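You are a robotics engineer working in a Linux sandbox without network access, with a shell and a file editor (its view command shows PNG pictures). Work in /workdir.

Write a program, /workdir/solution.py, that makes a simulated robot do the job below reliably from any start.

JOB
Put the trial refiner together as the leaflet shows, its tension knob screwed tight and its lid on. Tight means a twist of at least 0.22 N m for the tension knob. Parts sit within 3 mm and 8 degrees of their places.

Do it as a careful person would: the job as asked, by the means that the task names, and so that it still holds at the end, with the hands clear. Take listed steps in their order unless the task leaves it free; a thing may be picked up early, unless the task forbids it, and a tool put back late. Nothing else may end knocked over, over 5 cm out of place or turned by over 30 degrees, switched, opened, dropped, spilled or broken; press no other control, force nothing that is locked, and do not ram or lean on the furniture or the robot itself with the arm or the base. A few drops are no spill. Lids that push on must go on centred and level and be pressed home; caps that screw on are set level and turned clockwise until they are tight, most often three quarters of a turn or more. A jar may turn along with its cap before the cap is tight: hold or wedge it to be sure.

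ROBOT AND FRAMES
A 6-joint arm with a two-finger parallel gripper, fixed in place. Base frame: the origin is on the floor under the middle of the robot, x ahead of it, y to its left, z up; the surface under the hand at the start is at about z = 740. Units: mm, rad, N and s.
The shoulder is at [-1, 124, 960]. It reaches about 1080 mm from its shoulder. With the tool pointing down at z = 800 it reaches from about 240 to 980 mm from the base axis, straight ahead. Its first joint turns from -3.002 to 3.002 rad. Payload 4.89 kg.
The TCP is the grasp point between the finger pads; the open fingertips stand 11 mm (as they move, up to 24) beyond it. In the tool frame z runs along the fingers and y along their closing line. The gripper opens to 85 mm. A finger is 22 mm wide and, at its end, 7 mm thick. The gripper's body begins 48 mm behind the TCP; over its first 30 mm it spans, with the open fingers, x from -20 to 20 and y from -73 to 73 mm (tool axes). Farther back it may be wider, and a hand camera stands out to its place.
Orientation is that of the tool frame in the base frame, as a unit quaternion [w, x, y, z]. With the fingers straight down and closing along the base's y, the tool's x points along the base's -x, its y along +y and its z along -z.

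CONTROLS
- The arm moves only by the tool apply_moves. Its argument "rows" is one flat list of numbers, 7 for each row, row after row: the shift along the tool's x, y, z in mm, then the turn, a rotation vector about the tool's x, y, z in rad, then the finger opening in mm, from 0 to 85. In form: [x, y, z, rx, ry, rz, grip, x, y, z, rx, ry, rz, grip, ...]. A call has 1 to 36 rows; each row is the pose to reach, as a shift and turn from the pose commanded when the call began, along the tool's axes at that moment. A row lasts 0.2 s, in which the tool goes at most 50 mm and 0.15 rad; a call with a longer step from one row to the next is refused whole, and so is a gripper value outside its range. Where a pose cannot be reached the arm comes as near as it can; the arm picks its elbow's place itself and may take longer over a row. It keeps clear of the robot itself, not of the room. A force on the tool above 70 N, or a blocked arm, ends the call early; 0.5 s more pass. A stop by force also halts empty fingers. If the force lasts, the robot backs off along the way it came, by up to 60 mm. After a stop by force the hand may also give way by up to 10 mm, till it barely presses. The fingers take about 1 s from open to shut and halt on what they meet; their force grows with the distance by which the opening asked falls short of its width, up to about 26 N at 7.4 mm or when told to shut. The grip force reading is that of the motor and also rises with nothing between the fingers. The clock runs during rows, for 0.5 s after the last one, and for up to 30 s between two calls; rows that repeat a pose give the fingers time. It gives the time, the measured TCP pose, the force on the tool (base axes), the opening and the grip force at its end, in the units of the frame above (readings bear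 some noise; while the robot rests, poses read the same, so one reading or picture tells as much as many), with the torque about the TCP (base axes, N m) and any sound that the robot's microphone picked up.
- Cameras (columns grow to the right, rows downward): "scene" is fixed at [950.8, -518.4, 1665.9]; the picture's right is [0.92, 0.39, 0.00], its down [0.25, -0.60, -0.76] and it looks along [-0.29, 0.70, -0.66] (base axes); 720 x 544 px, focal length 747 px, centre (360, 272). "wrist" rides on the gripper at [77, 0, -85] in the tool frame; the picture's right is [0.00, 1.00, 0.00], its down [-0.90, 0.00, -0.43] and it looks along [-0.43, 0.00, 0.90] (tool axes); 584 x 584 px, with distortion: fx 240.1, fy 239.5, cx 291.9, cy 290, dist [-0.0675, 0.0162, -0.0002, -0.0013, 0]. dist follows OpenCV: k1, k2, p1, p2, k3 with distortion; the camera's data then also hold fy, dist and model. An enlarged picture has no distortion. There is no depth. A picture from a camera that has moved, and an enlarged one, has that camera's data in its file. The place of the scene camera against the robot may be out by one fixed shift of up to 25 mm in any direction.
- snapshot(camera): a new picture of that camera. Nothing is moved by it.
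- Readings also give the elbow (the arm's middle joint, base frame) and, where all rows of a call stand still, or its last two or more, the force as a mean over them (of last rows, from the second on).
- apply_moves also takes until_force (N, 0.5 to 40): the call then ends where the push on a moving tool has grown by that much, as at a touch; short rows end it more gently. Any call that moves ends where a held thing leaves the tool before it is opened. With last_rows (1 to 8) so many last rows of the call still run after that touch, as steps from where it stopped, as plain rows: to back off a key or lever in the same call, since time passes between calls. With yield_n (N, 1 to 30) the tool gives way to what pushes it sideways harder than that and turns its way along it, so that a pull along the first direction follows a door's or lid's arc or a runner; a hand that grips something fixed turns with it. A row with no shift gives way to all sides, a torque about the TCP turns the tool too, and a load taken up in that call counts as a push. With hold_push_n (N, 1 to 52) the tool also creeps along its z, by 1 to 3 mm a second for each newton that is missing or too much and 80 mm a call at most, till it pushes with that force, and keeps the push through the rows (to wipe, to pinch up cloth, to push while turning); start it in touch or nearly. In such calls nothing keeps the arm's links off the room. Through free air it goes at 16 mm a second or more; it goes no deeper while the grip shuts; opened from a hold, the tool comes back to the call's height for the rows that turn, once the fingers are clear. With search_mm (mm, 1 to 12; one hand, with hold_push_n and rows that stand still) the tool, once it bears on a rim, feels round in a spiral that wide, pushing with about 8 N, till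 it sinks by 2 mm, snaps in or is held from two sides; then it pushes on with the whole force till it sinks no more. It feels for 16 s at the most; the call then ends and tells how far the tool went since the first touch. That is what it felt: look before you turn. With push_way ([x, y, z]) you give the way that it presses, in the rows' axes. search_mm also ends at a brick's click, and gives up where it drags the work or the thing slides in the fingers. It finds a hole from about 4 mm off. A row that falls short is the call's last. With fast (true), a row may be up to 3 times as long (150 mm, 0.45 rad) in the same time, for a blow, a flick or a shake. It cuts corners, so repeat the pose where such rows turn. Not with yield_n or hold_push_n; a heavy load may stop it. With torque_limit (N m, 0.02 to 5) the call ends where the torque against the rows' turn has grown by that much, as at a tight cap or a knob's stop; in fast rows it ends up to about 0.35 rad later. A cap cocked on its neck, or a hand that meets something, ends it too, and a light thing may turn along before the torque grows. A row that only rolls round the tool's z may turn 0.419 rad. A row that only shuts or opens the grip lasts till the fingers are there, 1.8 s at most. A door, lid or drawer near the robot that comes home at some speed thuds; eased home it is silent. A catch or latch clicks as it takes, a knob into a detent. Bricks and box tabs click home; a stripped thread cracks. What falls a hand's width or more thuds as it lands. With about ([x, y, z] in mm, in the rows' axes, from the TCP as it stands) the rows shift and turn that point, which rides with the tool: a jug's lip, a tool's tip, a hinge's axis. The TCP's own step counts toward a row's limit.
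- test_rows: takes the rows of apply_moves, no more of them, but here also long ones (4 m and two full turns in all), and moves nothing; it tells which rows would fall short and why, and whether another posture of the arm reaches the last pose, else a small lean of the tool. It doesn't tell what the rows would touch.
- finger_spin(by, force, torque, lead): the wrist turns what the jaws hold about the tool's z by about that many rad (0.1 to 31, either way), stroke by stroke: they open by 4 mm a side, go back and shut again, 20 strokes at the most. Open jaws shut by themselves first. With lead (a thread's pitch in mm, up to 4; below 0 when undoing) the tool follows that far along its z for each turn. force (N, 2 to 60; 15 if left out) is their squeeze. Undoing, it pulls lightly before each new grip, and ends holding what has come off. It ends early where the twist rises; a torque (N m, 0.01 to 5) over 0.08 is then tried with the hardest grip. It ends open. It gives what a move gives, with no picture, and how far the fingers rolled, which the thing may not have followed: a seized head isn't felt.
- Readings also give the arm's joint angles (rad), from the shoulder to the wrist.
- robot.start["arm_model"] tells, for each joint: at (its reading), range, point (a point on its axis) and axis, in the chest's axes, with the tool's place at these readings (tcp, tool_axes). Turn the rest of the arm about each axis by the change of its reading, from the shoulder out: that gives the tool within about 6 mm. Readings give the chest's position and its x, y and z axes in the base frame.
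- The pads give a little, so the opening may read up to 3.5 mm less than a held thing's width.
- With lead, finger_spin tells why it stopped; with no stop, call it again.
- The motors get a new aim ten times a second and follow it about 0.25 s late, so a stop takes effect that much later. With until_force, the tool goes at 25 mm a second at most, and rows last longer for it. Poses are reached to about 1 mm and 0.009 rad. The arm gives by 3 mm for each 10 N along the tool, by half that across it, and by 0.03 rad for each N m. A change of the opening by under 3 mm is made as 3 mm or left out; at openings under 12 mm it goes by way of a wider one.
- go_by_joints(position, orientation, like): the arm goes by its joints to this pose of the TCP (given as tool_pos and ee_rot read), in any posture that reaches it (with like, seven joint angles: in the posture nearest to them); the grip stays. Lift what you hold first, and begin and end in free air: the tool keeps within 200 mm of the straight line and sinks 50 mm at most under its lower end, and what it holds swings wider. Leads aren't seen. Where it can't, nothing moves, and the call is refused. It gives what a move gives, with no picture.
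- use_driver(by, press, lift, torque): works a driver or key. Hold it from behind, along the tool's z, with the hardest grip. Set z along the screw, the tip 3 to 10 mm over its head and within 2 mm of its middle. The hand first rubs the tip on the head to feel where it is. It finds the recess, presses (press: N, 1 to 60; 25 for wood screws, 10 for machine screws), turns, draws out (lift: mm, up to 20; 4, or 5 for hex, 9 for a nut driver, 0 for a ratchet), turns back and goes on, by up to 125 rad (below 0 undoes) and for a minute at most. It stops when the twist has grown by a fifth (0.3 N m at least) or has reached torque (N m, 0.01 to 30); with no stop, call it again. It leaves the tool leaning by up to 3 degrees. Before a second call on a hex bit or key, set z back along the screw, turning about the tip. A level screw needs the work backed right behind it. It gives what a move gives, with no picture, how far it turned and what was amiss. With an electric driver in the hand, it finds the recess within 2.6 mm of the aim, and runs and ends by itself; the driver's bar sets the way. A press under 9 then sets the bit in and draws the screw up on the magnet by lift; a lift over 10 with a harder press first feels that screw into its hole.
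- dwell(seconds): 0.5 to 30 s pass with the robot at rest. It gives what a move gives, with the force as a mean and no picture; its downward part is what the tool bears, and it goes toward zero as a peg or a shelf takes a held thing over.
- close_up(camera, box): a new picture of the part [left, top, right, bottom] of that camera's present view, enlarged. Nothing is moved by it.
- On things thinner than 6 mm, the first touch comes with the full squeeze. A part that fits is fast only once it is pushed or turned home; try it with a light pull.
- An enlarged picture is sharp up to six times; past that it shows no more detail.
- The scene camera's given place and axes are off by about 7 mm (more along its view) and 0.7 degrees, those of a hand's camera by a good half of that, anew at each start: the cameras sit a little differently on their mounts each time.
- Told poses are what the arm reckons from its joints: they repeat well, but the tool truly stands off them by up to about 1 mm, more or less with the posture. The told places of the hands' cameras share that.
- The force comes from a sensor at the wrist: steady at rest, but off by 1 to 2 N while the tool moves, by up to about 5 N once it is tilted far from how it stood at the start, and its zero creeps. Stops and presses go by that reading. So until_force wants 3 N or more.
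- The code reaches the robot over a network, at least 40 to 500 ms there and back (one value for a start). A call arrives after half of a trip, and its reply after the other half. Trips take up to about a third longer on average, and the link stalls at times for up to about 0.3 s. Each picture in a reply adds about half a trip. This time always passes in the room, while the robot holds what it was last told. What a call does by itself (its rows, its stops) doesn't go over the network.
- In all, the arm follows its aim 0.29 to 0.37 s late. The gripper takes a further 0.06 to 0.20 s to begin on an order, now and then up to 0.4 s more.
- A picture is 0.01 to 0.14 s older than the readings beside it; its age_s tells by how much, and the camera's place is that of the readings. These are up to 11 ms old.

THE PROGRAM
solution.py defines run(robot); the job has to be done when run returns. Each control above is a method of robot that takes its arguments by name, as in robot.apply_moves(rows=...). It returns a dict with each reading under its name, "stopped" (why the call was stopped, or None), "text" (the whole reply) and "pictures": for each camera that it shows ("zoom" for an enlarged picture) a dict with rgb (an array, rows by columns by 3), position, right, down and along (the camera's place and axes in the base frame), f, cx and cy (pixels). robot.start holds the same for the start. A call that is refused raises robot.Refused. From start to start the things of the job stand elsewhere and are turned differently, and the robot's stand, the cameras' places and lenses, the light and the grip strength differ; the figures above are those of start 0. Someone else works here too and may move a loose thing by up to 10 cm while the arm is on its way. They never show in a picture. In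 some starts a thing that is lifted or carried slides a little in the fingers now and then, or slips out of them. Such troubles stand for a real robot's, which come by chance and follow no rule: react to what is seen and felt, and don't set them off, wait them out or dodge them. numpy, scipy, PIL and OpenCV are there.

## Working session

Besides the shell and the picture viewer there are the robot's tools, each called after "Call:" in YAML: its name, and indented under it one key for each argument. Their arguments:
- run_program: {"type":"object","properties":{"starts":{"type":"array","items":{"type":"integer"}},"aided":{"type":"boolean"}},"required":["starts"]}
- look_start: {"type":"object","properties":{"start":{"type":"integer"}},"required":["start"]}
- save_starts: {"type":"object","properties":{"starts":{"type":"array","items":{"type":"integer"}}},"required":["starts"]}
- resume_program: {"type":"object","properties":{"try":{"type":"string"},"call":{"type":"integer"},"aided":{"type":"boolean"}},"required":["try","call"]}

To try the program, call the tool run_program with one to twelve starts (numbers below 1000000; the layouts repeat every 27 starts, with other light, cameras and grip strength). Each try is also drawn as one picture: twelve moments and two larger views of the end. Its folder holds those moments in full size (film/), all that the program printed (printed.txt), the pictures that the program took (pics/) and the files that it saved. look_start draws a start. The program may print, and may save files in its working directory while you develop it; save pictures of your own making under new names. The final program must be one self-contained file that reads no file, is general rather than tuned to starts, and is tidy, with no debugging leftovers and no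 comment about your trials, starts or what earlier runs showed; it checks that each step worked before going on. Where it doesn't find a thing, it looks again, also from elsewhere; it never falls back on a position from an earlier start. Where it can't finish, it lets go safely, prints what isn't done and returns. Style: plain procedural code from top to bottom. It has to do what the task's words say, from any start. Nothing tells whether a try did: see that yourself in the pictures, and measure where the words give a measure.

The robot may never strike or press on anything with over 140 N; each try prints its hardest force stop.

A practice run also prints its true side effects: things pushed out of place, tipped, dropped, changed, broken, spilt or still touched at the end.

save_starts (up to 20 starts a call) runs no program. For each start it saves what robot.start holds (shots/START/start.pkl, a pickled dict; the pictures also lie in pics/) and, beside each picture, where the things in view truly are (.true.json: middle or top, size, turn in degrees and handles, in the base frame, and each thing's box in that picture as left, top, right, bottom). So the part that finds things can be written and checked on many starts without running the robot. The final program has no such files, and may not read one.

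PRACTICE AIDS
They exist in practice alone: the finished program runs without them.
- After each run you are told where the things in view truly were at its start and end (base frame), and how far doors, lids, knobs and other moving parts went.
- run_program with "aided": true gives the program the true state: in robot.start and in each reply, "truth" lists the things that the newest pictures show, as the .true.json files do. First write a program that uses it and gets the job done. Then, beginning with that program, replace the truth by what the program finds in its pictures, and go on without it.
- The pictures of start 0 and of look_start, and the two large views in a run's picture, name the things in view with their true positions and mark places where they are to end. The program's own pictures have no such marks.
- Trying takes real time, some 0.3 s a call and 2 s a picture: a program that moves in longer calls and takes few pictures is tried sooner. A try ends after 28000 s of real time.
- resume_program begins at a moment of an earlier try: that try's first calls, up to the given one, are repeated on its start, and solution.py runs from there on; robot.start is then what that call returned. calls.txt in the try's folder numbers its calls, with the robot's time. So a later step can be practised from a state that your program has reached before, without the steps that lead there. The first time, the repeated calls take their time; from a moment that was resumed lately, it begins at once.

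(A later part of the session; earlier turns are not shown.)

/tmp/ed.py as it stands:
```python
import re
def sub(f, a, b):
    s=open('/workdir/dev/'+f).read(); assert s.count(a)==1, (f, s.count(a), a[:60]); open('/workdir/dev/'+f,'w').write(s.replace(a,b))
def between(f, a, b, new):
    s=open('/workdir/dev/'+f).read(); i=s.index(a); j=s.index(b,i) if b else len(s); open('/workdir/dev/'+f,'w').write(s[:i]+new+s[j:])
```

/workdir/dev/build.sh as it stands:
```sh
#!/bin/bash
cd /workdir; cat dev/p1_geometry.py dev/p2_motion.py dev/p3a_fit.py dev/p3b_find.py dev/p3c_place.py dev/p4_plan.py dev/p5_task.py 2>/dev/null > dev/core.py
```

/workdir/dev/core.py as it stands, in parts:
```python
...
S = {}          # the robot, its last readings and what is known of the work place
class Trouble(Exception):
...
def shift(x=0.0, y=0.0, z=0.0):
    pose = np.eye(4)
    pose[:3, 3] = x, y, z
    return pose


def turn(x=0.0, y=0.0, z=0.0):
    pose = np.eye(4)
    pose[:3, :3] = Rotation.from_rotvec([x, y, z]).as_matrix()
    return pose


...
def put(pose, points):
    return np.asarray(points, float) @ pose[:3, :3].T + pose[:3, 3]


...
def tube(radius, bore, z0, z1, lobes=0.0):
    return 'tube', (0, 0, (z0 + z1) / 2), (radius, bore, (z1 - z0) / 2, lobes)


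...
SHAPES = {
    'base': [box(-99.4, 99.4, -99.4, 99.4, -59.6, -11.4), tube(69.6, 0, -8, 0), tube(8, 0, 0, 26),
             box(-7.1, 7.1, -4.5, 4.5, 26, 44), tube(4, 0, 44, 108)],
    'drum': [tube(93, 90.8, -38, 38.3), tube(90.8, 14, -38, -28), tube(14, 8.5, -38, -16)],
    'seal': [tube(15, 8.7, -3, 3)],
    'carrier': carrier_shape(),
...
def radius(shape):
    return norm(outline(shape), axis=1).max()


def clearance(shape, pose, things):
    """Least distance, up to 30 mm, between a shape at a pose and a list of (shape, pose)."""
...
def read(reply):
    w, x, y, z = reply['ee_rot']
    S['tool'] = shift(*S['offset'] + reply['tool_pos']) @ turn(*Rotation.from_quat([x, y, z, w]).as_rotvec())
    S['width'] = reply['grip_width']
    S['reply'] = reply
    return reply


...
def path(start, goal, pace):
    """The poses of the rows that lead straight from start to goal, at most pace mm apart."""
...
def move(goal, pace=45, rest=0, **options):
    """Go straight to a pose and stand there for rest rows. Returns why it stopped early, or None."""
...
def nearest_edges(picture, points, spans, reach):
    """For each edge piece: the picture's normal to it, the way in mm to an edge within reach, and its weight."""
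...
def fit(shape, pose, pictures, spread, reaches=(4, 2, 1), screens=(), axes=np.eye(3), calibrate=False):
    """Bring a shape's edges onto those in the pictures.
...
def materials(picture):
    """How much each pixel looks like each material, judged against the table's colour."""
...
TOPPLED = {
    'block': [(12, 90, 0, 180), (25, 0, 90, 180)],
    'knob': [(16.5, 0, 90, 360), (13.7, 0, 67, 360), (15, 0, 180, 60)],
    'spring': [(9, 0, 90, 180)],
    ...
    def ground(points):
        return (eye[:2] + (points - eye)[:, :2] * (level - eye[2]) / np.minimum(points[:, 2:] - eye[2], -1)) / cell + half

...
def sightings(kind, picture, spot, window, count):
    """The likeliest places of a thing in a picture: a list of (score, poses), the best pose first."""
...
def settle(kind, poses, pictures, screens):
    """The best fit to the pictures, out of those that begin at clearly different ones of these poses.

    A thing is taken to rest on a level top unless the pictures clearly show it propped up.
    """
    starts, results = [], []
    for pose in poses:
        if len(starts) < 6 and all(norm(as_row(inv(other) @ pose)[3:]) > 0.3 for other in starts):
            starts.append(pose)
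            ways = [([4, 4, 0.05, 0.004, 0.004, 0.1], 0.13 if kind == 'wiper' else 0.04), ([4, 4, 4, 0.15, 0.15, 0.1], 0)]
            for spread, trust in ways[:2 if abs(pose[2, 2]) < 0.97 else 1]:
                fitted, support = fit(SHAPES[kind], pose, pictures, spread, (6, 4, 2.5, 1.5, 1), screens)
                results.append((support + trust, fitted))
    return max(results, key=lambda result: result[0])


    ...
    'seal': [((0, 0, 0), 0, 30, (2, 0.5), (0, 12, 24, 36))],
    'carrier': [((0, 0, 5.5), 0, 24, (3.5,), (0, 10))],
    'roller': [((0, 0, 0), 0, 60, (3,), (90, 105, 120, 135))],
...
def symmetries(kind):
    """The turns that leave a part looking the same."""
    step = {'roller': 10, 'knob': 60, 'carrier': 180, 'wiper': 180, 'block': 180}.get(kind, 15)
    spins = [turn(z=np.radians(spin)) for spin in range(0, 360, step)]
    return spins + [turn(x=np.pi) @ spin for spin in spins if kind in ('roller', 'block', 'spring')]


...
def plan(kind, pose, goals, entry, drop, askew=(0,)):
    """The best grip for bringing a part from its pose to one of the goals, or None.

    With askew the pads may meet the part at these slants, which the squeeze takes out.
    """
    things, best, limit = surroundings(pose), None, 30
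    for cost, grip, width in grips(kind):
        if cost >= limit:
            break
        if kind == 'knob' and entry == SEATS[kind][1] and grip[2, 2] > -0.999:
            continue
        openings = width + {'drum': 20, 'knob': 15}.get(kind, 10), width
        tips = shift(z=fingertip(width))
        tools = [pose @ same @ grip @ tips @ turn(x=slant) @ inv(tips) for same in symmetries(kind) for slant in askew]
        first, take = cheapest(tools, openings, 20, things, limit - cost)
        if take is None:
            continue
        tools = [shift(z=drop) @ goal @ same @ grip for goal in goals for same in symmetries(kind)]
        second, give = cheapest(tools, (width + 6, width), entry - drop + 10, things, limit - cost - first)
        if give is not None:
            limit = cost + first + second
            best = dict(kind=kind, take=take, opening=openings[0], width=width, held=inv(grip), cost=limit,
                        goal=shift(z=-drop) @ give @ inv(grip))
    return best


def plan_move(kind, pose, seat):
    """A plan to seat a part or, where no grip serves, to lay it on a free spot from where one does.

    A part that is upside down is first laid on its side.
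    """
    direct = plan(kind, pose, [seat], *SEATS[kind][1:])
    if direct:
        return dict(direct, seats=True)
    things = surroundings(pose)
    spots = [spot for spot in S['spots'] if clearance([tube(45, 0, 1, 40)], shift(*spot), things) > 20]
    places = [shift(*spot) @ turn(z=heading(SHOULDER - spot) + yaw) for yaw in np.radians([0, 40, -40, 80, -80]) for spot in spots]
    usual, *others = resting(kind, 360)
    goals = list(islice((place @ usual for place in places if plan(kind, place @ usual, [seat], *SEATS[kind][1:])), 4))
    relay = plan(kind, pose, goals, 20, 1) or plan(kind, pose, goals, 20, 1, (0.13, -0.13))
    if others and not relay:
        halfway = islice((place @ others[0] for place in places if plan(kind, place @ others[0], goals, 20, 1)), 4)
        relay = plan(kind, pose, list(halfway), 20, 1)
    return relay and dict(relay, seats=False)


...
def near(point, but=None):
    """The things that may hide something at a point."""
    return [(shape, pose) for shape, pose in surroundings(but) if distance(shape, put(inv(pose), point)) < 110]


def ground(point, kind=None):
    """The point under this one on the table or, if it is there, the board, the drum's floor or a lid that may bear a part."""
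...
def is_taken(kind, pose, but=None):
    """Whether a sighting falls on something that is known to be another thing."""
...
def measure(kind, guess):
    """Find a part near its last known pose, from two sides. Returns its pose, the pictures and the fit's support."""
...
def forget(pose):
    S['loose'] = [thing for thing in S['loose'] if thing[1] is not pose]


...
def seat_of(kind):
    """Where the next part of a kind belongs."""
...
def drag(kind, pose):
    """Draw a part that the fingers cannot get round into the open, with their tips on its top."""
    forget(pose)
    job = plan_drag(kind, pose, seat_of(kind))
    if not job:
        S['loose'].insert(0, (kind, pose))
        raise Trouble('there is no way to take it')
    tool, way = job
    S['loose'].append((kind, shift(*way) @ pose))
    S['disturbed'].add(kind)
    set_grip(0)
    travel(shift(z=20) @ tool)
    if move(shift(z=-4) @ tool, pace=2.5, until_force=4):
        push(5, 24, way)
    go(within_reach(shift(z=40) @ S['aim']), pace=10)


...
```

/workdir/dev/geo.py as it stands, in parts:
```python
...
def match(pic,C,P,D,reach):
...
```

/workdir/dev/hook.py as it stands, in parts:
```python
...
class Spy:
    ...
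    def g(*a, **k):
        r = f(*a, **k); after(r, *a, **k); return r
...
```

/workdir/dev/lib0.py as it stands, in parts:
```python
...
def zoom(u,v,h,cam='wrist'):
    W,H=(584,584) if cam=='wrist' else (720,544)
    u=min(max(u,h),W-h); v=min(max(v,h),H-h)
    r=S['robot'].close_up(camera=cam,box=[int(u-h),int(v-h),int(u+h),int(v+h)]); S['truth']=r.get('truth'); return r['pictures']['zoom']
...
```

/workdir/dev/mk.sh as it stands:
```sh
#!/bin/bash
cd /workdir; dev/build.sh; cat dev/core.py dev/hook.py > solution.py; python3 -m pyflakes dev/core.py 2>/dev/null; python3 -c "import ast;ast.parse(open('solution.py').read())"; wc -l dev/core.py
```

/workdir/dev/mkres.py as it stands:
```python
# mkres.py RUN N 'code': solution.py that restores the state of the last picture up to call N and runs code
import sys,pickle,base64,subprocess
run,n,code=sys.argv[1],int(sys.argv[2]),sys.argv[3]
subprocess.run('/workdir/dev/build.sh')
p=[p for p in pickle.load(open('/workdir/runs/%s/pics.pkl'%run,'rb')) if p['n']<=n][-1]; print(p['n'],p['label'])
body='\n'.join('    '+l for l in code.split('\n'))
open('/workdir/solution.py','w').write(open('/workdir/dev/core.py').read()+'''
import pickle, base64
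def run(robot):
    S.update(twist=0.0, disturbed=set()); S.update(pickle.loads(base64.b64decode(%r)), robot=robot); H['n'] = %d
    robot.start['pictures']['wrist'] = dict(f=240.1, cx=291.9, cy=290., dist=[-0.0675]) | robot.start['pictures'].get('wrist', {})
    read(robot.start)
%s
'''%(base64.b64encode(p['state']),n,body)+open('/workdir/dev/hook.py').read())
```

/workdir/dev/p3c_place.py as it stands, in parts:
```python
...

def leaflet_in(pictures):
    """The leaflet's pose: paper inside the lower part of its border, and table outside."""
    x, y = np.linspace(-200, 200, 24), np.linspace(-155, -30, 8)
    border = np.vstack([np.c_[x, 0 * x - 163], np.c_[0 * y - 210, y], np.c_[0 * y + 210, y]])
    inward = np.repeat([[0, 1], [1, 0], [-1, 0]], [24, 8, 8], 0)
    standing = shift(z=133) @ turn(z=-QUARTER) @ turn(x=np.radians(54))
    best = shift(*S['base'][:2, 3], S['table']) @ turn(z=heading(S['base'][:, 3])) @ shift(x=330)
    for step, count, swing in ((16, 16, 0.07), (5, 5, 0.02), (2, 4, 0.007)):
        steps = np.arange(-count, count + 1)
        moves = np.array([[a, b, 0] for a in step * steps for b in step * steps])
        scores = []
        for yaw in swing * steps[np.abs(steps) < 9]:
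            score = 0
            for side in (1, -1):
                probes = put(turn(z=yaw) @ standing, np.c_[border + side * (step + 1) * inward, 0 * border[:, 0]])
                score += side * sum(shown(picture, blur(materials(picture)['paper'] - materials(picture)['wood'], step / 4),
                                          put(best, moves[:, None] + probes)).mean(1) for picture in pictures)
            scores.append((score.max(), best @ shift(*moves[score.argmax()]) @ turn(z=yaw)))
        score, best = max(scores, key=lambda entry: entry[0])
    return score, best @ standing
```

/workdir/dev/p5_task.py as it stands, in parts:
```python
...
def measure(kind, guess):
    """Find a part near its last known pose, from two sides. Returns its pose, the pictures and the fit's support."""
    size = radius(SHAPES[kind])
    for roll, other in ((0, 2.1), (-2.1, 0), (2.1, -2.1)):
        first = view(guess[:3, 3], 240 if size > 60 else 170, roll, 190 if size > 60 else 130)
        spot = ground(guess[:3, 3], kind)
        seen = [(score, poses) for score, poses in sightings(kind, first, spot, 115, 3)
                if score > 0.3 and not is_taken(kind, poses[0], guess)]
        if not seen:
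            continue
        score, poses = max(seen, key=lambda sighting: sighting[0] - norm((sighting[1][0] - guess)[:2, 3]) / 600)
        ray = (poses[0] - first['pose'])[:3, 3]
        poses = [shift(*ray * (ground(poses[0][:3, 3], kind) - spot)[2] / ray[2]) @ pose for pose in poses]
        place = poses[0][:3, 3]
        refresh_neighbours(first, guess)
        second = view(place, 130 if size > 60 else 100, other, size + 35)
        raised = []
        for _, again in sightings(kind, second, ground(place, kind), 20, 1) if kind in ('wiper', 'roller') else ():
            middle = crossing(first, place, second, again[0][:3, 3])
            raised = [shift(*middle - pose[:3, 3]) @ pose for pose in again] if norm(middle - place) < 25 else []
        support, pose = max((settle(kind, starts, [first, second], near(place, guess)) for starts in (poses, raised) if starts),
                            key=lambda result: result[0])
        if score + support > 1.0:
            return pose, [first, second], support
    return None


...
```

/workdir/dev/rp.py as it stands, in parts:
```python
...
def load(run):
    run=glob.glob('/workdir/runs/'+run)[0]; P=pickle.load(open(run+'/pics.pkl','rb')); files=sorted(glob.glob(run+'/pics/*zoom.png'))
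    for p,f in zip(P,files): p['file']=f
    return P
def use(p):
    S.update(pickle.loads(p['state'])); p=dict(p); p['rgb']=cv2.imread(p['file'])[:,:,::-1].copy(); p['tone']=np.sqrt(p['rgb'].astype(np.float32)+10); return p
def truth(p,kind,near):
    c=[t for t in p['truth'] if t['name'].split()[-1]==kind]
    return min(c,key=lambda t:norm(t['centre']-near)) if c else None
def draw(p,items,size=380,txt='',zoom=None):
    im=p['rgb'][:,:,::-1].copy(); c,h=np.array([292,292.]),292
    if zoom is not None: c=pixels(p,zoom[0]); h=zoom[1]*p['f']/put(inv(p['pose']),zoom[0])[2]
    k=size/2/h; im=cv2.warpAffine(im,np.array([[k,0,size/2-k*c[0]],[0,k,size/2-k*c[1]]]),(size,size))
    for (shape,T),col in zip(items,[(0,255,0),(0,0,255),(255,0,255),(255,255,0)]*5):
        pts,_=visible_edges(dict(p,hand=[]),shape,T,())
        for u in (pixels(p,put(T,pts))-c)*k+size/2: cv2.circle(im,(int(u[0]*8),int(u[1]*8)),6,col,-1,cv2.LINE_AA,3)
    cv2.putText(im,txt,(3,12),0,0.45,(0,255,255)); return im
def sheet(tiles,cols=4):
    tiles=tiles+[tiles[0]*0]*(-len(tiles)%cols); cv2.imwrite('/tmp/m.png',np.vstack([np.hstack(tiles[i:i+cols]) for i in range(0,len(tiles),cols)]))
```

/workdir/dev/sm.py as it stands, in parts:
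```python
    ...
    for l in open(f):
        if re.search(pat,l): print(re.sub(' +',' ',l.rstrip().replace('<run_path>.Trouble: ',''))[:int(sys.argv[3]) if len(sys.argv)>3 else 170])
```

```bash
cd /workdir; f(){ sed 's/  */ /g; s/<run_path>.Trouble: //; s/stop apply_moves stopped in//' runs/033_start$1/log.txt | cut -c1-${3:-170} | awk -v a=$2 '$1>=a'; }; f 174 100 150 | head -100
```

```text
 100 230 lowered to 13.8
 107 244 seen seal 0.99 [0.4 0.2 3. ] [-0.7 -0.7 -0. ] | seat err [ 0.6 -0.9 -2.9] dyaw -0 tilt 0/2
 111 253 carrier measured 0.68 err [ 0.3 -1.5 -0.8] dyaw -0 tilt 0/0 moved 4
 111 253 plan seats=1 cost 1.1 lean 0
 116 265 picked 23.9
 119 269  row 6: the held thing left the tool [625.5, 386.1, 980.0] [0.2, -0.3, -0.1] 0.0
 119 271 TROUBLE it has slipped out of the fingers
 137 315 carrier measured None
 137 315 truth [([723.0, 343.0, 754.0], 177)] guess [625.4 386.8 739.1]
 154 343 survey leaflet(934,681) board(849,366) lid(529,766) carrier(729,345) wiper(863,291) wiper(900,401) collar(838,216) roller(885,176) roller(848
 158 364 carrier measured 0.35 err [ 0.7 -1.4 -5.8] dyaw -0 tilt 0/177 moved 6
 158 364 plan seats=1 cost 1.3 lean 0
 163 376 picked 24.8
 168 384 in hand [ 1.3 -0.5 -6.1] [-2.9 -0.8 -0.3] err [ 0.3 -0.7 0.3] dyaw -0 tilt 3/177
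 170 388  row 32: guard [592.2, 487.7, 882.2] [-0.8, 0.6, -1.5] 24.4
 171 395  row 8: it sank and bears again, or is held from two sides [590.9, 487.2, 869.5] [0.3, 1.3, 0.5] 24.4
 171 400 pushed 60.5 {'search_mm': 3} [0.3, 1.3, 0.5]
 171 400 lowered to 3.2
 176 408  row 16: guard [589.6, 488.6, 881.2] [0.6, 0.2, 1.1] 12.9
 177 415 pushed 70.4 {} [-3.0, -2.0, 18.7]
 178 417 pressed carrier
 185 430 seen carrier 0.72 [-0.1 -0.3 1.4] [ 0.1 0.2 -0.4] | seat err [ 0.6 0.1 -0.9] dyaw 1 tilt 0/180
 189 441 roller measured 0.63 err [ 0.2 -0.2 -0.9] dyaw 1 tilt 90/0 moved 2
 189 441 plan seats=1 cost 5.0 lean 15
 195 459 picked 60.0
 198 462  row 5: the held thing left the tool [847.3, 510.8, 919.4] [0.3, 0.1, 0.1] 23.2
 198 464 TROUBLE it has slipped out of the fingers
 206 479 roller measured 0.72 err [ 0.8 -0.6 -0.9] dyaw 1 tilt 90/12 moved 7
 206 479 plan seats=1 cost 5.0 lean 15
 212 497 picked 60.0
 217 508 in hand [0. 0. 0.] [0. 0. 0.] err [ 0.7 -0.1 -0.1] dyaw 1 tilt 90/11
 218 508 follow -0.3 err [ 0.8 -0.5 -0.9] dyaw 0 tilt 0/180
 220 517 lowered to 11.9
 228 533 seen roller 0.50 [-0.9 -0.3 -1.7] [0.2 0.5 0. ] | seat err [ 3.2 -2.2 -7.9] dyaw -1 tilt 90/17
 232 543 roller measured 0.60 err [-0.1 -0.5 -0.8] dyaw -1 tilt 90/0 moved 1
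 232 543 plan seats=1 cost 2.3 lean 0
 238 560 picked 60.0
 243 569 in hand [0. 0. 0.] [0. 0. 0.] err [ 0.8 -0.5 -0.4] dyaw 0 tilt 90/0
 244 569 follow -0.3 err [ 1.8 -1.5 -1.9] dyaw 0 tilt 0/173
 246 573  row 19: guard [617.2, 451.6, 900.7] [0.5, 1.2, -0.3] 60.0
 249 581 in hand [0. 0. 0.] [0. 0. 0.] err [ 0.7 0.4 -1.2] dyaw 0 tilt 90/0
 250 581 follow -0.3 err [ 1.8 -1.5 -1.9] dyaw 0 tilt 0/174
 252 590 lowered to 10.7
 260 606 seen roller 0.73 [ 1.5 0.5 11.1] [-0.2 1.3 0. ] | seat err [ -0.5 -0.8 -11.9] dyaw 0 tilt 90/15
 263 611  row 11: guard [616.9, 451.6, 913.1] [0.5, 0.3, 0.7] 13.1
 264 617 pushed 102.2 {} [2.2, -1.7, 9.2]
 265 618 pressed roller
 271 631 seen roller 0.71 [ 0.5 1. 11.1] [-0. -0.6 -0. ] | seat err [ 0.5 -1.8 -11.9] dyaw 0 tilt 90/15
 271 631 NOT SEATED roller
 275 640 seen roller 0.69 [-0.1 -0.2 0.3] [ 0.8 0.6 -0. ] | seat err [ 1. -0.8 -0.8] dyaw 0 tilt 89/15
 275 640 plan seats=1 cost 5.0 lean 0
 280 655 picked 60.0
 284 659 in hand [0. 0. 0.] [0. 0. 0.] err [ 0.3 -0.3 0.2] dyaw 0 tilt 90/15
 285 659 follow -0.3 err [ 1.8 -1.5 -1.9] dyaw 0 tilt 0/174
 287 662  row 27: guard [616.7, 451.5, 876.5] [0.4, 0.4, -0.5] 60.0
 287 669 lowered to 11.8
 295 685 seen roller 0.68 [-0.1 0.1 11.7] [ 0.1 0.5 -0. ] | seat err [ 0.5 -0.8 -11.9] dyaw 0 tilt 90/15
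 298 690  row 11: guard [616.9, 451.4, 913.1] [0.1, 0.7, 1.0] 12.4
 299 696 pushed 102.9 {} [1.6, -0.7, 8.5]
 300 697 pressed roller
 306 710 seen roller 0.70 [-0.3 1.2 10.9] [-0.7 -1.2 -0. ] | seat err [ 0.5 -1.8 -11.9] dyaw -1 tilt 90/15
 306 710 NOT SEATED roller
 322 736 survey leaflet(934,681) board(849,366) roller(616,453) lid(530,763) wiper(863,291) wiper(899,400) collar(838,215) block(789,159) knob(268,713
 326 751 seen roller 0.70 [-0.1 -0.1 0.3] [ 0.6 0.7 -0. ] | seat err [ 0.2 -0.5 -1. ] dyaw 0 tilt 89/15
 326 751 plan seats=1 cost 5.2 lean 1
 331 766 picked 60.0
 335 770 in hand [0. 0. 0.] [0. 0. 0.] err [ 0.2 -0.3 0.2] dyaw 0 tilt 90/15
 336 770 follow 0.8 err [ 0.9 -1.1 -1.9] dyaw 1 tilt 0/174
 338 773  row 27: guard [616.7, 452.4, 877.1] [0.7, 0.7, -1.2] 60.0
 338 780 lowered to 11.8
 346 796 seen roller 0.72 [ 0.5 -0.5 11.5] [-0.3 1.5 -0. ] | seat err [ 0.2 0.1 -11.9] dyaw 0 tilt 90/15
 349 801  row 11: guard [616.5, 452.3, 912.5] [0.5, 0.6, 1.3] 12.9
 350 806 pushed 102.8 {} [1.1, -2.5, 10.5]
 351 808 pressed roller
 357 820 seen roller 0.73 [ 0.2 0.7 11.3] [-0.2 0. -0. ] | seat err [ 0.2 -0.9 -10.9] dyaw -1 tilt 90/15
 357 820 NOT SEATED roller
 361 830 seen roller 0.70 [ 0.1 -0.1 0.1] [-0.3 0.4 0. ] | seat err [ 0.4 -0.2 0.4] dyaw -0 tilt 90/15
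 361 830 plan seats=1 cost 5.0 lean 0
 366 844 picked 60.0
 370 849 in hand [0. 0. 0.] [0. 0. 0.] err [ 1.2 -0.2 0.5] dyaw 0 tilt 90/15
 371 849 follow -0.1 err [ 0.5 -0.7 -1.9] dyaw 0 tilt 0/174
 373 852  row 27: guard [615.4, 452.2, 877.2] [0.3, 0.9, -0.5] 60.0
 373 858 lowered to 11.9
 381 875 seen roller 0.74 [-0.3 -0.2 11.3] [ 0.3 -0.3 0. ] | seat err [ 0.2 0.2 -11.9] dyaw 0 tilt 90/15
 384 880  row 11: guard [616.0, 452.2, 912.9] [0.3, 0.6, 1.1] 12.9
 385 886 pushed 102.9 {} [1.3, -2.1, 10.4]
 386 887 pressed roller
 392 900 seen roller 0.72 [-0.1 0.7 10.9] [-0.1 -0.6 -0. ] | seat err [ 0.2 -1.8 -10.9] dyaw -1 tilt 90/15
 392 900 NOT SEATED roller
 396 909 seen roller 0.69 [-0.1 0. 0.2] [ 0.2 0. -0. ] | seat err [ 0.2 -1.1 0.1] dyaw -0 tilt 89/15
 396 909 plan seats=1 cost 5.2 lean 1
 401 925 picked 60.0
 405 929 in hand [0. 0. 0.] [0. 0. 0.] err [ 0.2 -0.8 -0.5] dyaw -0 tilt 90/15
 406 929 follow -0.3 err [-0.6 -0.4 -1.9] dyaw 0 tilt 0/174
 408 932  row 27: guard [615.4, 452.5, 876.5] [0.2, 0.8, -0.9] 60.0
 408 939 lowered to 11.7
 416 955 seen roller 0.75 [ 0.1 0.1 12.1] [ 0. 0.6 -0. ] | seat err [ 0. -0.7 -11.9] dyaw 0 tilt 90/15
 419 960  row 11: guard [614.7, 452.6, 912.7] [0.1, 0.0, 1.2] 13.6
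 420 966 pushed 102.7 {} [1.6, -1.7, 10.0]
 421 967 pressed roller
```

```bash
cd /workdir; cat > /tmp/e2.py <<'E'
import sys; sys.path.insert(0,'/tmp')
from ed import *
sub('p3b_find.py', """    'block': [(12, 90, 0, 180), (25, 0, 90, 180)],
""", """    'seal': [(14.3, 0, 90, 180)],
    'carrier': [(71.7, 0, 90, 360), (9, 0, 180, 180)],
    'block': [(12, 90, 0, 180), (25, 0, 90, 180)],
    'collar': [(12.3, 0, 90, 180)],
""")
sub('p3b_find.py', "ways[:2 if abs(pose[2, 2]) < 0.97 else 1]", "ways[:2 if abs(pose[2, 2]) < 0.97 or kind in S['disturbed'] else 1]")
sub('p4_plan.py', "'carrier': [((0, 0, 5.5), 0, 24, (3.5,), (0, 10))],", "'carrier': [((0, 0, 5.5), 0, 24, (3.5,), (0, 10)), ((-35, 0, 0), 0, 78, (0, -3), (35, 45, 135, 145))],")
sub('p4_plan.py', "if kind in ('roller', 'block', 'spring')]", "if kind in ('seal', 'roller', 'block', 'spring', 'collar')]")
sub('p4_plan.py', "    spots = [spot for spot in S['spots'] if clearance([tube(45, 0, 1, 40)], shift(*spot), things) > 20]",
 "    need = [tube(max(45, radius(SHAPES[kind]) - 15), 0, 1, 40)]\n    spots = [spot for spot in S['spots'] if clearance(need, shift(*spot), things) > 20]")
sub('p4_plan.py', "openings = width + {'drum': 20, 'knob': 15}.get(kind, 10), width", "openings = min(85, width + {'drum': 20, 'knob': 15}.get(kind, 10)), width")
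sub('p5_task.py', "if move(shift(z=-4) @ tool, pace=2.5, until_force=4):", "if move(shift(z=-20) @ tool, pace=2.5, until_force=4):")
E
python3 /tmp/e2.py; dev/mk.sh; cd dev; cat > t28.py <<'E'
from rp import *
import core
T=[]
for run,lo,hi,kind in (('033_start174',120,137,'carrier'),('033_start174',155,158,'carrier'),('033_start169',362,376,'collar'),('033_start169',393,400,'collar')):
    pics=[use(p) for p in load(run) if lo<=p['n']<=hi and p['label']=='measure']; S['disturbed'].add(kind)
    guess=[x for k,x in S['loose'] if k==kind][-1]; print(len(pics))
    t=truth(pics[-1],kind,np.zeros(3))
    it=iter(pics*6); core.view=lambda *a: next(it)
    print([(round(s,2),q[0][:3,3],q[0][2,2]) for s,q in sightings(kind,pics[0],ground(guess[:3,3],kind),115,3)])
    r=measure(kind,guess); print(run,t and (t['centre'],t['tilt']),r and (r[0][:3,3],r[0][:3,2],r[2]))
    for p in pics[:2]: T.append(draw(p,[(SHAPES[kind],r[0])] if r else []))
    if r and kind=='carrier':
        for f in (np.eye(4),turn(y=np.pi)): print('   flip',fit(SHAPES[kind],r[0]@f,r[1],[4,4,4,.15,.15,.1],(4,2,1),near(r[0][:3,3],guess))[1])
    if r:
        forget(guess); pose=r[0]
        for _ in range(4):
            j=plan_move(kind,pose,seat_of(kind)); print('   ',j and (j['seats'],j['cost'],j['take'][:3,2],j['goal'][:3,2],j['width']))
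            if not j or j['seats']: break
            pose=j['goal']
sheet(T,4)
E
python3 t28.py
```

```text
1409 dev/core.py
6
[(0.54, array([724.2 , 340.97, 748.15]), np.float64(-0.9999999999999999)), (0.32, array([678.34, 478.55, 810.85]), np.float64(2.220446049250313e-16)), (0.19, array([526.65, 453.85, 810.85]), np.float64(2.220446049250313e-16))]
033_start174 ([723.0, 343.0, 754.0], 177) (array([723.66, 343.06, 754.54]), array([ 0.05,  0.05, -1.  ]), np.float32(0.59981847))
   flip 0.6006266
   flip 0.5832385
    (False, np.float64(11.918977464984675), array([-0.47,  0.53, -0.7 ]), array([ 0.23, -0.97,  0.  ]), 78)
    (False, np.float64(1.2514894395916047), array([-0.18,  0.8 , -0.57]), array([-0.,  0.,  1.]), 78)
    (True, np.float64(1.0044769621294338), array([-0., -0., -1.]), array([0., 0., 1.]), 24)
2
[(0.45, array([719.18, 341.54, 748.15]), np.float64(-0.9999999999999999)), (0.34, array([803.84, 461.48, 810.85]), np.float64(2.220446049250313e-16)), (0.13, array([655.68, 292.15, 810.85]), np.float64(2.220446049250313e-16))]
033_start174 ([723.0, 343.0, 754.0], 177) (array([723.82, 342.53, 753.39]), array([ 0.05,  0.04, -1.  ]), np.float32(0.5920576))
   flip 0.591285
   flip 0.56132823
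    (False, np.float64(11.917967548072323), array([-0.47,  0.53, -0.71]), array([ 0.23, -0.97,  0.  ]), 78)
    (False, np.float64(1.2514894395916047), array([-0.18,  0.8 , -0.57]), array([-0.,  0.,  1.]), 78)
    (True, np.float64(1.0044769621294338), array([-0., -0., -1.]), array([0., 0., 1.]), 24)
5
[(0.79, array([ 828.01, -491.16,  751.58]), np.float64(2.220446049250313e-16)), (0.68, array([ 825.91, -490.46,  751.58]), np.float64(2.220446049250313e-16)), (0.58, array([ 832.91, -493.26,  751.58]), np.float64(2.220446049250313e-16))]
033_start169 ([829.0, -492.0, 752.0], 90) (array([ 827.94, -491.97,  751.6 ]), array([0.51, 0.86, 0.  ]), np.float32(0.8926409))
    (True, np.float64(5.9720460936433195), array([ 0.54,  0.62, -0.57]), array([ 0., -0.,  1.]), 26)
4
[(0.72, array([ 828.3 , -492.14,  751.58]), np.float64(2.220446049250313e-16)), (0.48, array([ 832.5 , -494.24,  751.58]), np.float64(2.220446049250313e-16)), (0.46, array([ 822.  , -488.64,  751.58]), np.float64(2.220446049250313e-16))]
033_start169 ([829.0, -492.0, 752.0], 90) (array([ 828.01, -492.17,  753.41]), array([ 0.51,  0.86, -0.  ]), np.float32(0.93366))
    (True, np.float64(5.199714738210671), array([ 0.55,  0.61, -0.57]), array([0., 0., 1.]), 26)
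```

View /tmp/m.png

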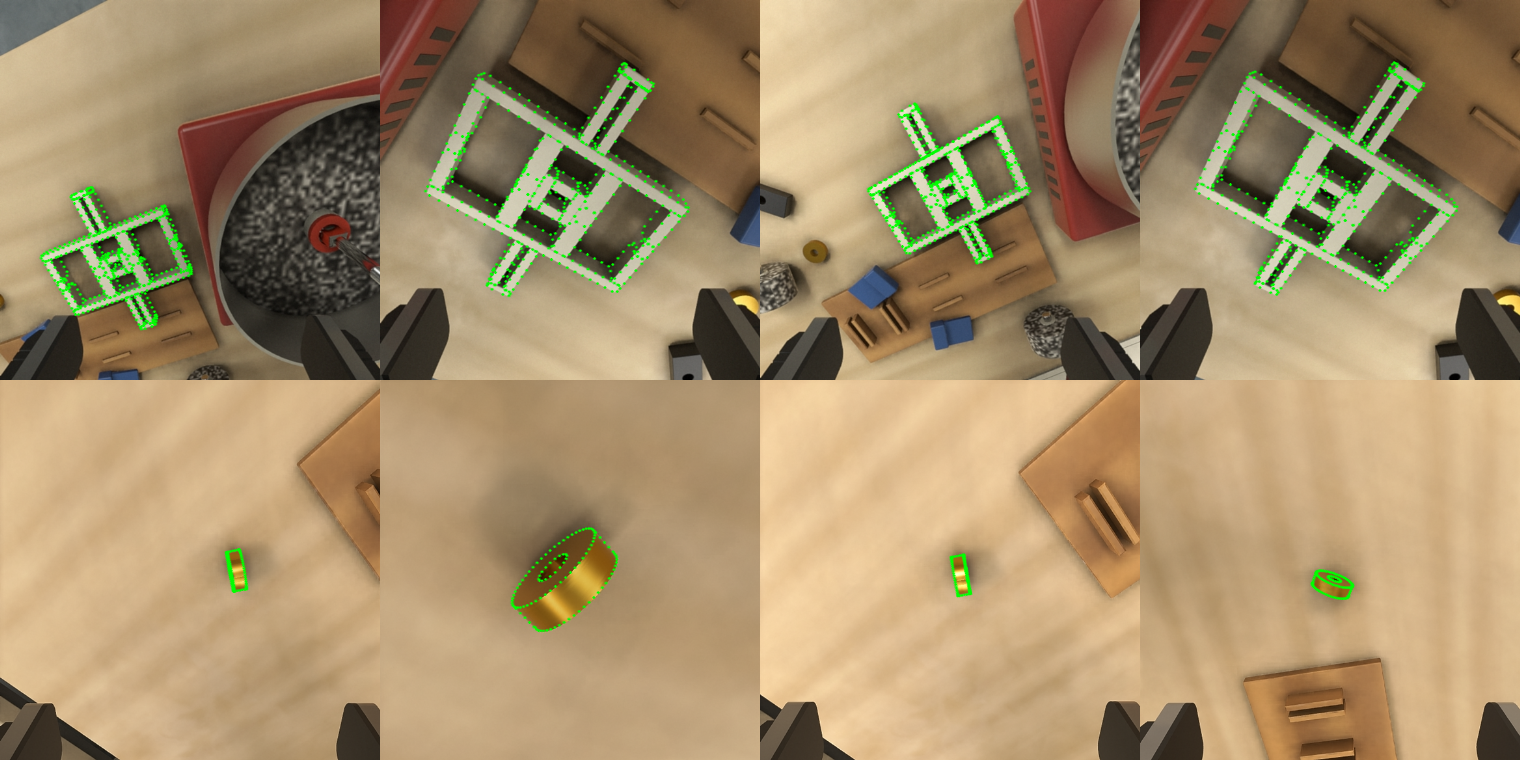

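```bash
cd /workdir/dev; cat > t29.py <<'E'
from rp import *
import re,os
def notch(pose,pictures,reach):
    points = np.array([[x * s, 5.9 * t, 7.5 * np.sign(pose[2, 2])] for x in (18.5, 22.5, 67.6) for s in (-1, 1) for t in (-1, 1)])
    spans = 0 * points + 3 * pose[:3, 0]
    return [round(float(nearest_edges(picture, put(pose, points), spans, reach)[2].mean()),2) for picture in pictures]
for run in sorted(glob.glob('/workdir/runs/0[23][2389]_*')):
    name=os.path.basename(run)
    if not os.path.exists(run+'/pics.pkl') or name<'028': continue
    P=load(name)
    for l in open(run+'/log.txt'):
        m=re.match(r' *(\d+) +\d+ carrier measured [\d.]+ err',l)
        if not m: continue
        n=int(m[1]); ps=[use(p) for p in [p for p in P if p['n']<=n and p['label']=='measure'][-2:]]
        t=truth(ps[1],'carrier',np.zeros(3)); pose=shift(*t['centre'])@turn(z=np.radians(t['yaw']))
        pose,s=fit(SHAPES['carrier'],pose,ps,[2,2,2,.1,.1,.05],(4,2,1))
        print(name[4:],t['tilt'],'%.2f'%s,notch(pose,ps,1.5),notch(pose,ps,1),end=' | ')
print()
E
python3 t29.py | fold -w 200
```

```text
start108 0 0.70 [1.0, 1.0] [1.0, 1.0] | start110 0 0.79 [1.0, 1.0] [1.0, 1.0] | start112 0 0.71 [1.0, 1.0] [1.0, 1.0] | start112 0 0.66 [1.0, 1.0] [1.0, 1.0] | start116 0 0.71 [1.0, 1.0] [1.0, 1.0] | 
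start117 0 0.83 [0.99, 1.0] [0.99, 1.0] | start121 0 0.85 [1.0, 1.0] [1.0, 1.0] | start122 0 0.79 [1.0, 1.0] [1.0, 1.0] | start123 0 0.74 [1.0, 1.0] [1.0, 1.0] | start127 0 0.79 [1.0, 1.0] [1.0, 1.0] 
| start128 0 0.82 [1.0, 1.0] [1.0, 1.0] | start131 0 0.81 [1.0, 1.0] [1.0, 1.0] | start135 0 0.82 [1.0, 1.0] [1.0, 1.0] | start135 0 0.81 [1.0, 1.0] [1.0, 1.0] | start141 0 0.82 [1.0, 1.0] [1.0, 1.0] 
| start145 0 0.74 [1.0, 1.0] [1.0, 1.0] | start146 0 0.85 [0.99, 1.0] [0.99, 1.0] | start149 0 0.72 [1.0, 1.0] [1.0, 1.0] | start151 0 0.82 [1.0, 1.0] [1.0, 1.0] | start152 0 0.77 [1.0, 1.0] [1.0, 1.0
] | start153 0 0.86 [1.0, 1.0] [1.0, 1.0] | start156 0 0.81 [1.0, 1.0] [1.0, 1.0] | start157 0 0.72 [0.98, 1.0] [0.98, 1.0] | start159 0 0.83 [1.0, 1.0] [1.0, 1.0] | start160 0 0.73 [1.0, 1.0] [1.0, 1
.0] | start163 0 0.78 [1.0, 1.0] [1.0, 1.0] | start163 0 0.78 [1.0, 1.0] [1.0, 1.0] | start164 0 0.74 [1.0, 1.0] [1.0, 1.0] | start164 0 0.77 [1.0, 1.0] [1.0, 1.0] | start165 0 0.82 [1.0, 1.0] [1.0, 1
.0] | start165 0 0.83 [1.0, 1.0] [1.0, 1.0] | start166 0 0.73 [1.0, 1.0] [1.0, 1.0] | start167 0 0.81 [1.0, 1.0] [1.0, 1.0] | start167 0 0.77 [1.0, 1.0] [1.0, 1.0] | start169 0 0.86 [1.0, 1.0] [1.0, 1
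.0] | start169 0 0.82 [1.0, 1.0] [1.0, 1.0] | start170 0 0.79 [1.0, 1.0] [1.0, 1.0] | start171 0 0.85 [1.0, 1.0] [1.0, 1.0] | start174 0 0.73 [1.0, 1.0] [1.0, 1.0] | start175 0 0.82 [1.0, 1.0] [1.0, 1
.0] | start163 0 0.71 [1.0, 1.0] [1.0, 1.0] | start164 0 0.72 [1.0, 1.0] [1.0, 1.0] | start167 0 0.80 [1.0, 1.0] [1.0, 1.0] | start169 0 0.81 [1.0, 1.0] [1.0, 1.0] | start170 0 0.74 [1.0, 1.0] [1.0, 1
.0] | start171 0 0.82 [1.0, 1.0] [1.0, 1.0] | start171 0 0.82 [1.0, 0.98] [1.0, 0.98] | start174 0 0.68 [1.0, 1.0] [1.0, 1.0] | start174 177 0.56 [0.0, 0.0] [0.0, 0.0] | start175 0 0.79 [1.0, 1.0] [1.
0, 1.0] | 
```

```bash
cd /workdir; cat > /tmp/e2.py <<'E'
import sys; sys.path.insert(0,'/tmp')
from ed import *
sub('p3b_find.py', "[(71.7, 0, 90, 360), (9, 0, 180, 180)]", "[(71.7, 0, 90, 360)]")
sub('p3c_place.py', "def leaflet_in(", '''def shows_notches(pose, pictures):
    """Whether the upper face of a lying carrier is the one with the notches for the rollers' axles."""
    points = put(pose, [[x * s, y, 7.5] for x in (18.5, 22.5, 67.6) for s in (-1, 1) for y in (-5.9, 5.9)])
    return np.hstack([nearest_edges(picture, points, 0 * points + 3 * pose[:3, 0], 1.5)[2] for picture in pictures]).mean() > 0.5


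def leaflet_in(''')
sub('p5_task.py', """        if score + support > 1.0:
""", """        if kind == 'carrier' and pose[2, 2] > 0.7 and not shows_notches(pose, [first, second]):
            pose = pose @ turn(y=np.pi)
        if score + support > 1.0:
""")
s=open('/workdir/dev/mkres.py').read().replace("S.update(twist=0.0, disturbed=set());","S.update(twist=0.0, disturbed=set(), missed=np.eye(4));"); open('/workdir/dev/mkres.py','w').write(s)
E
python3 /tmp/e2.py; dev/mk.sh; grep -n "" runs/033_start174/calls.txt | sed -n '154,158p' | cut -c1-150; python3 dev/mkres.py 033_start174 154 "for kind in ['carrier', 'roller']: fit_part(kind)"
```

```text
1417 dev/core.py
154:154 343.3 s close_up
155:155 359.2 s apply_moves
156:156 359.3 s close_up
157:157 364.0 s apply_moves
158:158 364.1 s close_up
154 survey
```

Call:
resume_program:
  try: "033_start174"
  call: 156
  aided: true

```text
start 174: the program ran to its end; ended at 624 s after 92 calls; force stops 0; side effects: none; picture: runs/034_start174/film.png
truly, at the start (base frame, mm): trial refiner base middle [589.0, 490.0, 829.0], turned -54.0 degrees; refiner drum middle [362.0, 597.0, 778.0], turned -42.0 degrees; spindle seal middle [225.0, 859.0, 743.0], turned -26.0 degrees; stone carrier middle [671.0, 262.0, 749.0], turned -32.0 degrees; granite roller middle [846.0, 511.0, 770.0], turned 39.0 degrees; drum wiper middle [861.0, 292.0, 754.0], turned 150.0 degrees; granite roller middle [884.0, 177.0, 770.0], turned -155.0 degrees; drum wiper middle [895.0, 401.0, 754.0], turned -64.0 degrees; pressure block middle [790.0, 161.0, 747.0], turned 87.0 degrees; tension spring middle [369.0, 814.0, 753.0], turned 91.0 degrees; spring collar middle [838.0, 218.0, 744.0], turned 154.0 degrees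; drum lid middle [529.0, 766.0, 754.0], turned -36.0 degrees; tension knob middle [267.0, 715.0, 755.0], turned 142.0 degrees
truly, at the end (base frame, mm): trial refiner base middle [589.0, 490.0, 829.0], turned -54.0 degrees; refiner drum middle [588.0, 490.0, 848.0], turned -64.0 degrees; stone carrier middle [723.0, 343.0, 754.0], turned 135.0 degrees; granite roller middle [846.0, 511.0, 770.0], turned 39.0 degrees; drum wiper middle [861.0, 292.0, 754.0], turned 150.0 degrees; granite roller middle [884.0, 177.0, 770.0], turned -155.0 degrees; drum wiper middle [895.0, 401.0, 754.0], turned -64.0 degrees; pressure block middle [790.0, 161.0, 747.0], turned 87.0 degrees; tension spring middle [369.0, 814.0, 753.0], turned 91.0 degrees; spring collar middle [838.0, 218.0, 744.0], turned 154.0 degrees; drum lid middle [529.0, 766.0, 754.0], turned -36.0 degrees; draining board middle [849.0, 368.0, 752.0], turned -45.0 degrees; leaflet middle [932.0, 683.0, 873.0], turned -43.0 degrees
.py", line 1424, in run
    for kind in ['carrier', 'roller']: fit_part(kind)
                                       ~~~~~~~~^^^^^^
  File "solution.py", line 1398, in fit_part
    raise Trouble(f'the {kind} could not be found or fitted')
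<run_path>.Trouble: the carrier could not be found or fitted
```

```bash
cd /workdir; sed 's/  */ /g; s/<run_path>.Trouble: //; s/stop apply_moves stopped in//' runs/034_start174/log.txt | cut -c1-200 | head -30; cat > /tmp/a.py <<'E'
import sys; sys.path.insert(0,'/workdir/dev')
from rp import *
P=load('034_start174'); kind='carrier'
for p in P[:3]+[p for p in P if p['label']=='measure'][3:6]:
    q=use(p); g=[x for k,x in S['loose'] if k==kind][-1]
    print(p['n'],p['label'],p['file'][-14:],g[:3,3],[(round(s,2),x[0][:3,3],round(x[0][2,2],1),is_taken(kind,x[0],g)) for s,x in sightings(kind,q,ground(g[:3,3],kind),115,3)])
E
python3 /tmp/a.py; ls runs/034_start174/pics | head -5
```

```text
 170 382 survey leaflet(934,681) board(849,366) lid(529,766) carrier(728,345) wiper(863,291) wiper(900,400) collar(839,216) roller(885,174) roller(847,510) block(790,161) knob(268,713) spring(372,814)
 185 442 carrier measured None
 202 476 survey leaflet(934,681) board(849,366) lid(530,767) carrier(751,785) wiper(863,290) wiper(900,398) collar(838,217) roller(884,174) roller(848,511) block(791,160) knob(268,714) spring(373,814)
 215 528 carrier measured None
 231 559 survey leaflet(934,681) board(849,366) lid(529,762) carrier(720,347) wiper(860,292) wiper(898,400) collar(838,216) roller(885,175) roller(846,509) block(790,159) knob(269,712) spring(369,811)
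 246 623 carrier measured None
 246 623 Traceback (most recent call last):
 File "solution.py", line 1487, in run
 try: _run(Spy(robot))
 ~~~~^^^^^^^^^^^^
 File "solution.py", line 1424, in run
 for kind in ['carrier', 'roller']: fit_part(kind)
 ~~~~~~~~^^^^^^
 File "solution.py", line 1398, in fit_part
 raise Trouble(f'the {kind} could not be found or fitted')
the carrier could not be found or fitted

 246 623 end; real 707 s, cpu 99 s
191_zoom.json
191_zoom.png
193_zoom.json
193_zoom.png
195_zoom.jsonTraceback (most recent call last):
  File "/tmp/a.py", line 5, in <module>
    q=use(p); g=[x for k,x in S['loose'] if k==kind][-1]
                ~~~~~~~~~~~~~~~~~~~~~~~~~~~~~~~~~~~~^^^^
IndexError: list index out of range
```

```bash
cd /workdir; cat > /tmp/a.py <<'E'
import sys; sys.path.insert(0,'/workdir/dev')
from rp import *
P=load('034_start174'); kind='carrier'; T=[]
M=[p for p in P if p['label']=='measure']
print(len(P), len(glob.glob('/workdir/runs/034_start174/pics/*zoom.png')))
for p in M[:6]:
    q=use(p); g=[x for k,x in S['loose'] if k==kind][-1]
    ss=sightings(kind,q,ground(g[:3,3],kind),115,3)
    print(p['n'],p['label'],p['file'][-14:],g[:3,3],g[2,2],S['disturbed'],[(round(s,2),x[0][:3,3],round(x[0][2,2],1),is_taken(kind,x[0],g)) for s,x in ss])
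    T.append(draw(q,[(SHAPES[kind],x[0]) for s,x in ss[:1]]))
sheet(T,3)
E
python3 /tmp/a.py
```

```text
41 42
172 measure s/208_zoom.png [728.12 345.06 748.15] 0.9999999999999999 {'drum', 'carrier'} [(0.33, array([819.83, 232.18, 810.85]), np.float64(0.0), False), (0.17, array([650.51, 281.56, 810.85]), np.float64(0.0), False)]
174 measure s/211_zoom.png [728.12 345.06 748.15] 0.9999999999999999 {'drum', 'carrier'} [(0.25, array([752.81, 270.98, 810.85]), np.float64(0.0), False), (0.16, array([699.9 , 387.39, 810.85]), np.float64(0.0), False)]
177 measure s/213_zoom.png [728.12 345.06 748.15] 0.9999999999999999 {'drum', 'carrier'} [(0.41, array([742.23, 352.12, 810.85]), np.float64(0.0), False), (0.33, array([731.64, 292.15, 810.85]), np.float64(0.0), False), (0.17, array([819.83, 299.2 , 810.85]), np.float64(0.0), False)]
180 measure s/216_zoom.png [728.12 345.06 748.15] 0.9999999999999999 {'drum', 'carrier'} [(0.37, array([777.5 , 348.59, 748.15]), np.float64(1.0), False)]
182 measure s/220_zoom.png [728.12 345.06 748.15] 0.9999999999999999 {'drum', 'carrier'} [(0.26, array([777.5 , 355.64, 748.15]), np.float64(1.0), False), (0.25, array([706.95, 405.03, 748.15]), np.float64(1.0), False), (0.24, array([766.92, 422.67, 748.15]), np.float64(1.0), False)]
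185 measure s/222_zoom.png [728.12 345.06 748.15] 0.9999999999999999 {'drum', 'carrier'} [(0.18, array([661.09, 461.47, 748.15]), np.float64(1.0), False), (0.13, array([759.86, 366.23, 748.15]), np.float64(1.0), False)]
```

View /tmp/m.png

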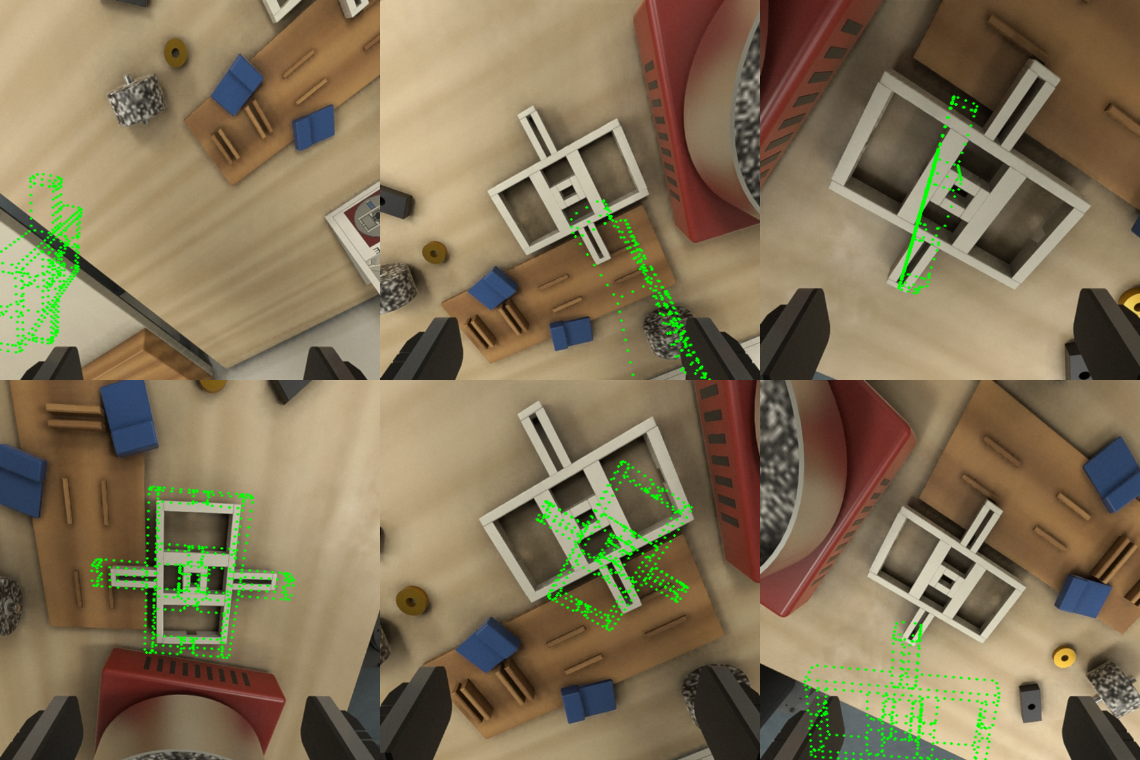

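```bash
cd /workdir; sed -i "s/for p,f in zip(P,files): p\['file'\]=f/for p,f in zip(P,files[len(files)-len(P):]): p['file']=f/" dev/rp.py; cat >> /tmp/a.py <<'E'
import core
for i in (0,2,4):
    a,b=use(M[i]),use(M[i+1]); g=[x for k,x in S['loose'] if k==kind][-1]
    s,poses=sightings(kind,a,ground(g[:3,3],kind),115,3)[0]
    r=settle(kind,poses,[a,b],near(poses[0][:3,3],g)); print(s,len(poses),r[0],r[1][:3,3],r[1][:3,2])
E
python3 /tmp/a.py
```

```text
41 42
172 measure s/211_zoom.png [728.12 345.06 748.15] 0.9999999999999999 {'carrier', 'drum'} [(0.37, array([717.53, 341.53, 748.15]), np.float64(1.0), False), (0.34, array([798.67, 457.94, 810.85]), np.float64(0.0), False), (0.16, array([657.56, 295.67, 810.85]), np.float64(0.0), False)]
174 measure s/213_zoom.png [728.12 345.06 748.15] 0.9999999999999999 {'carrier', 'drum'} [(0.54, array([721.06, 338.01, 748.15]), np.float64(1.0), False), (0.12, array([752.81, 401.5 , 748.15]), np.float64(1.0), False)]
177 measure s/216_zoom.png [728.12 345.06 748.15] 0.9999999999999999 {'carrier', 'drum'} [(0.4, array([749.28, 338.01, 810.85]), np.float64(0.0), False), (0.29, array([706.95, 327.42, 748.15]), np.float64(1.0), False)]
180 measure s/220_zoom.png [728.12 345.06 748.15] 0.9999999999999999 {'carrier', 'drum'} [(0.28, array([714.01, 330.95, 748.15]), np.float64(1.0), False), (0.26, array([738.7 , 369.75, 748.15]), np.float64(1.0), False), (0.16, array([664.62, 408.56, 748.15]), np.float64(1.0), False)]
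182 measure s/222_zoom.png [728.12 345.06 748.15] 0.9999999999999999 {'carrier', 'drum'} [(0.33, array([728.12, 348.59, 748.15]), np.float64(1.0), False), (0.17, array([777.5 , 221.6 , 810.85]), np.float64(0.0), False), (0.12, array([773.97, 394.45, 810.85]), np.float64(0.0), False)]
185 measure s/225_zoom.png [728.12 345.06 748.15] 0.9999999999999999 {'carrier', 'drum'} [(0.72, array([721.06, 345.06, 748.15]), np.float64(1.0), False), (0.18, array([784.56, 285.09, 748.15]), np.float64(1.0), False)]
0.3701556324958801 6 0.53765905 [723.67 342.49 753.73] [-0.05 -0.04  1.  ]
0.40359193086624146 6 0.24317543 [755.47 311.09 752.25] [-0.02 -0.06  1.  ]
0.32566413283348083 8 0.44230607 [728.65 347.66 755.37] [-0.04 -0.04  1.  ]
```

```bash
cd /workdir; cat > /tmp/a.py <<'E'
import sys; sys.path.insert(0,'/workdir/dev')
from rp import *
P=load('034_start174'); kind='carrier'; T=[]
M=[p for p in P if p['label']=='measure']
for p in (M[0],M[2],M[4],M[5]):
    q=use(p); m=materials(q)
    T.append(draw(q,[])); T.append(draw(dict(q,rgb=np.dstack([m['grey']*255,m['wood']*120,m['grey']*255]).astype(np.uint8)),[]))
sheet(T,4)
E
python3 /tmp/a.py
```

```text
(no output)
```

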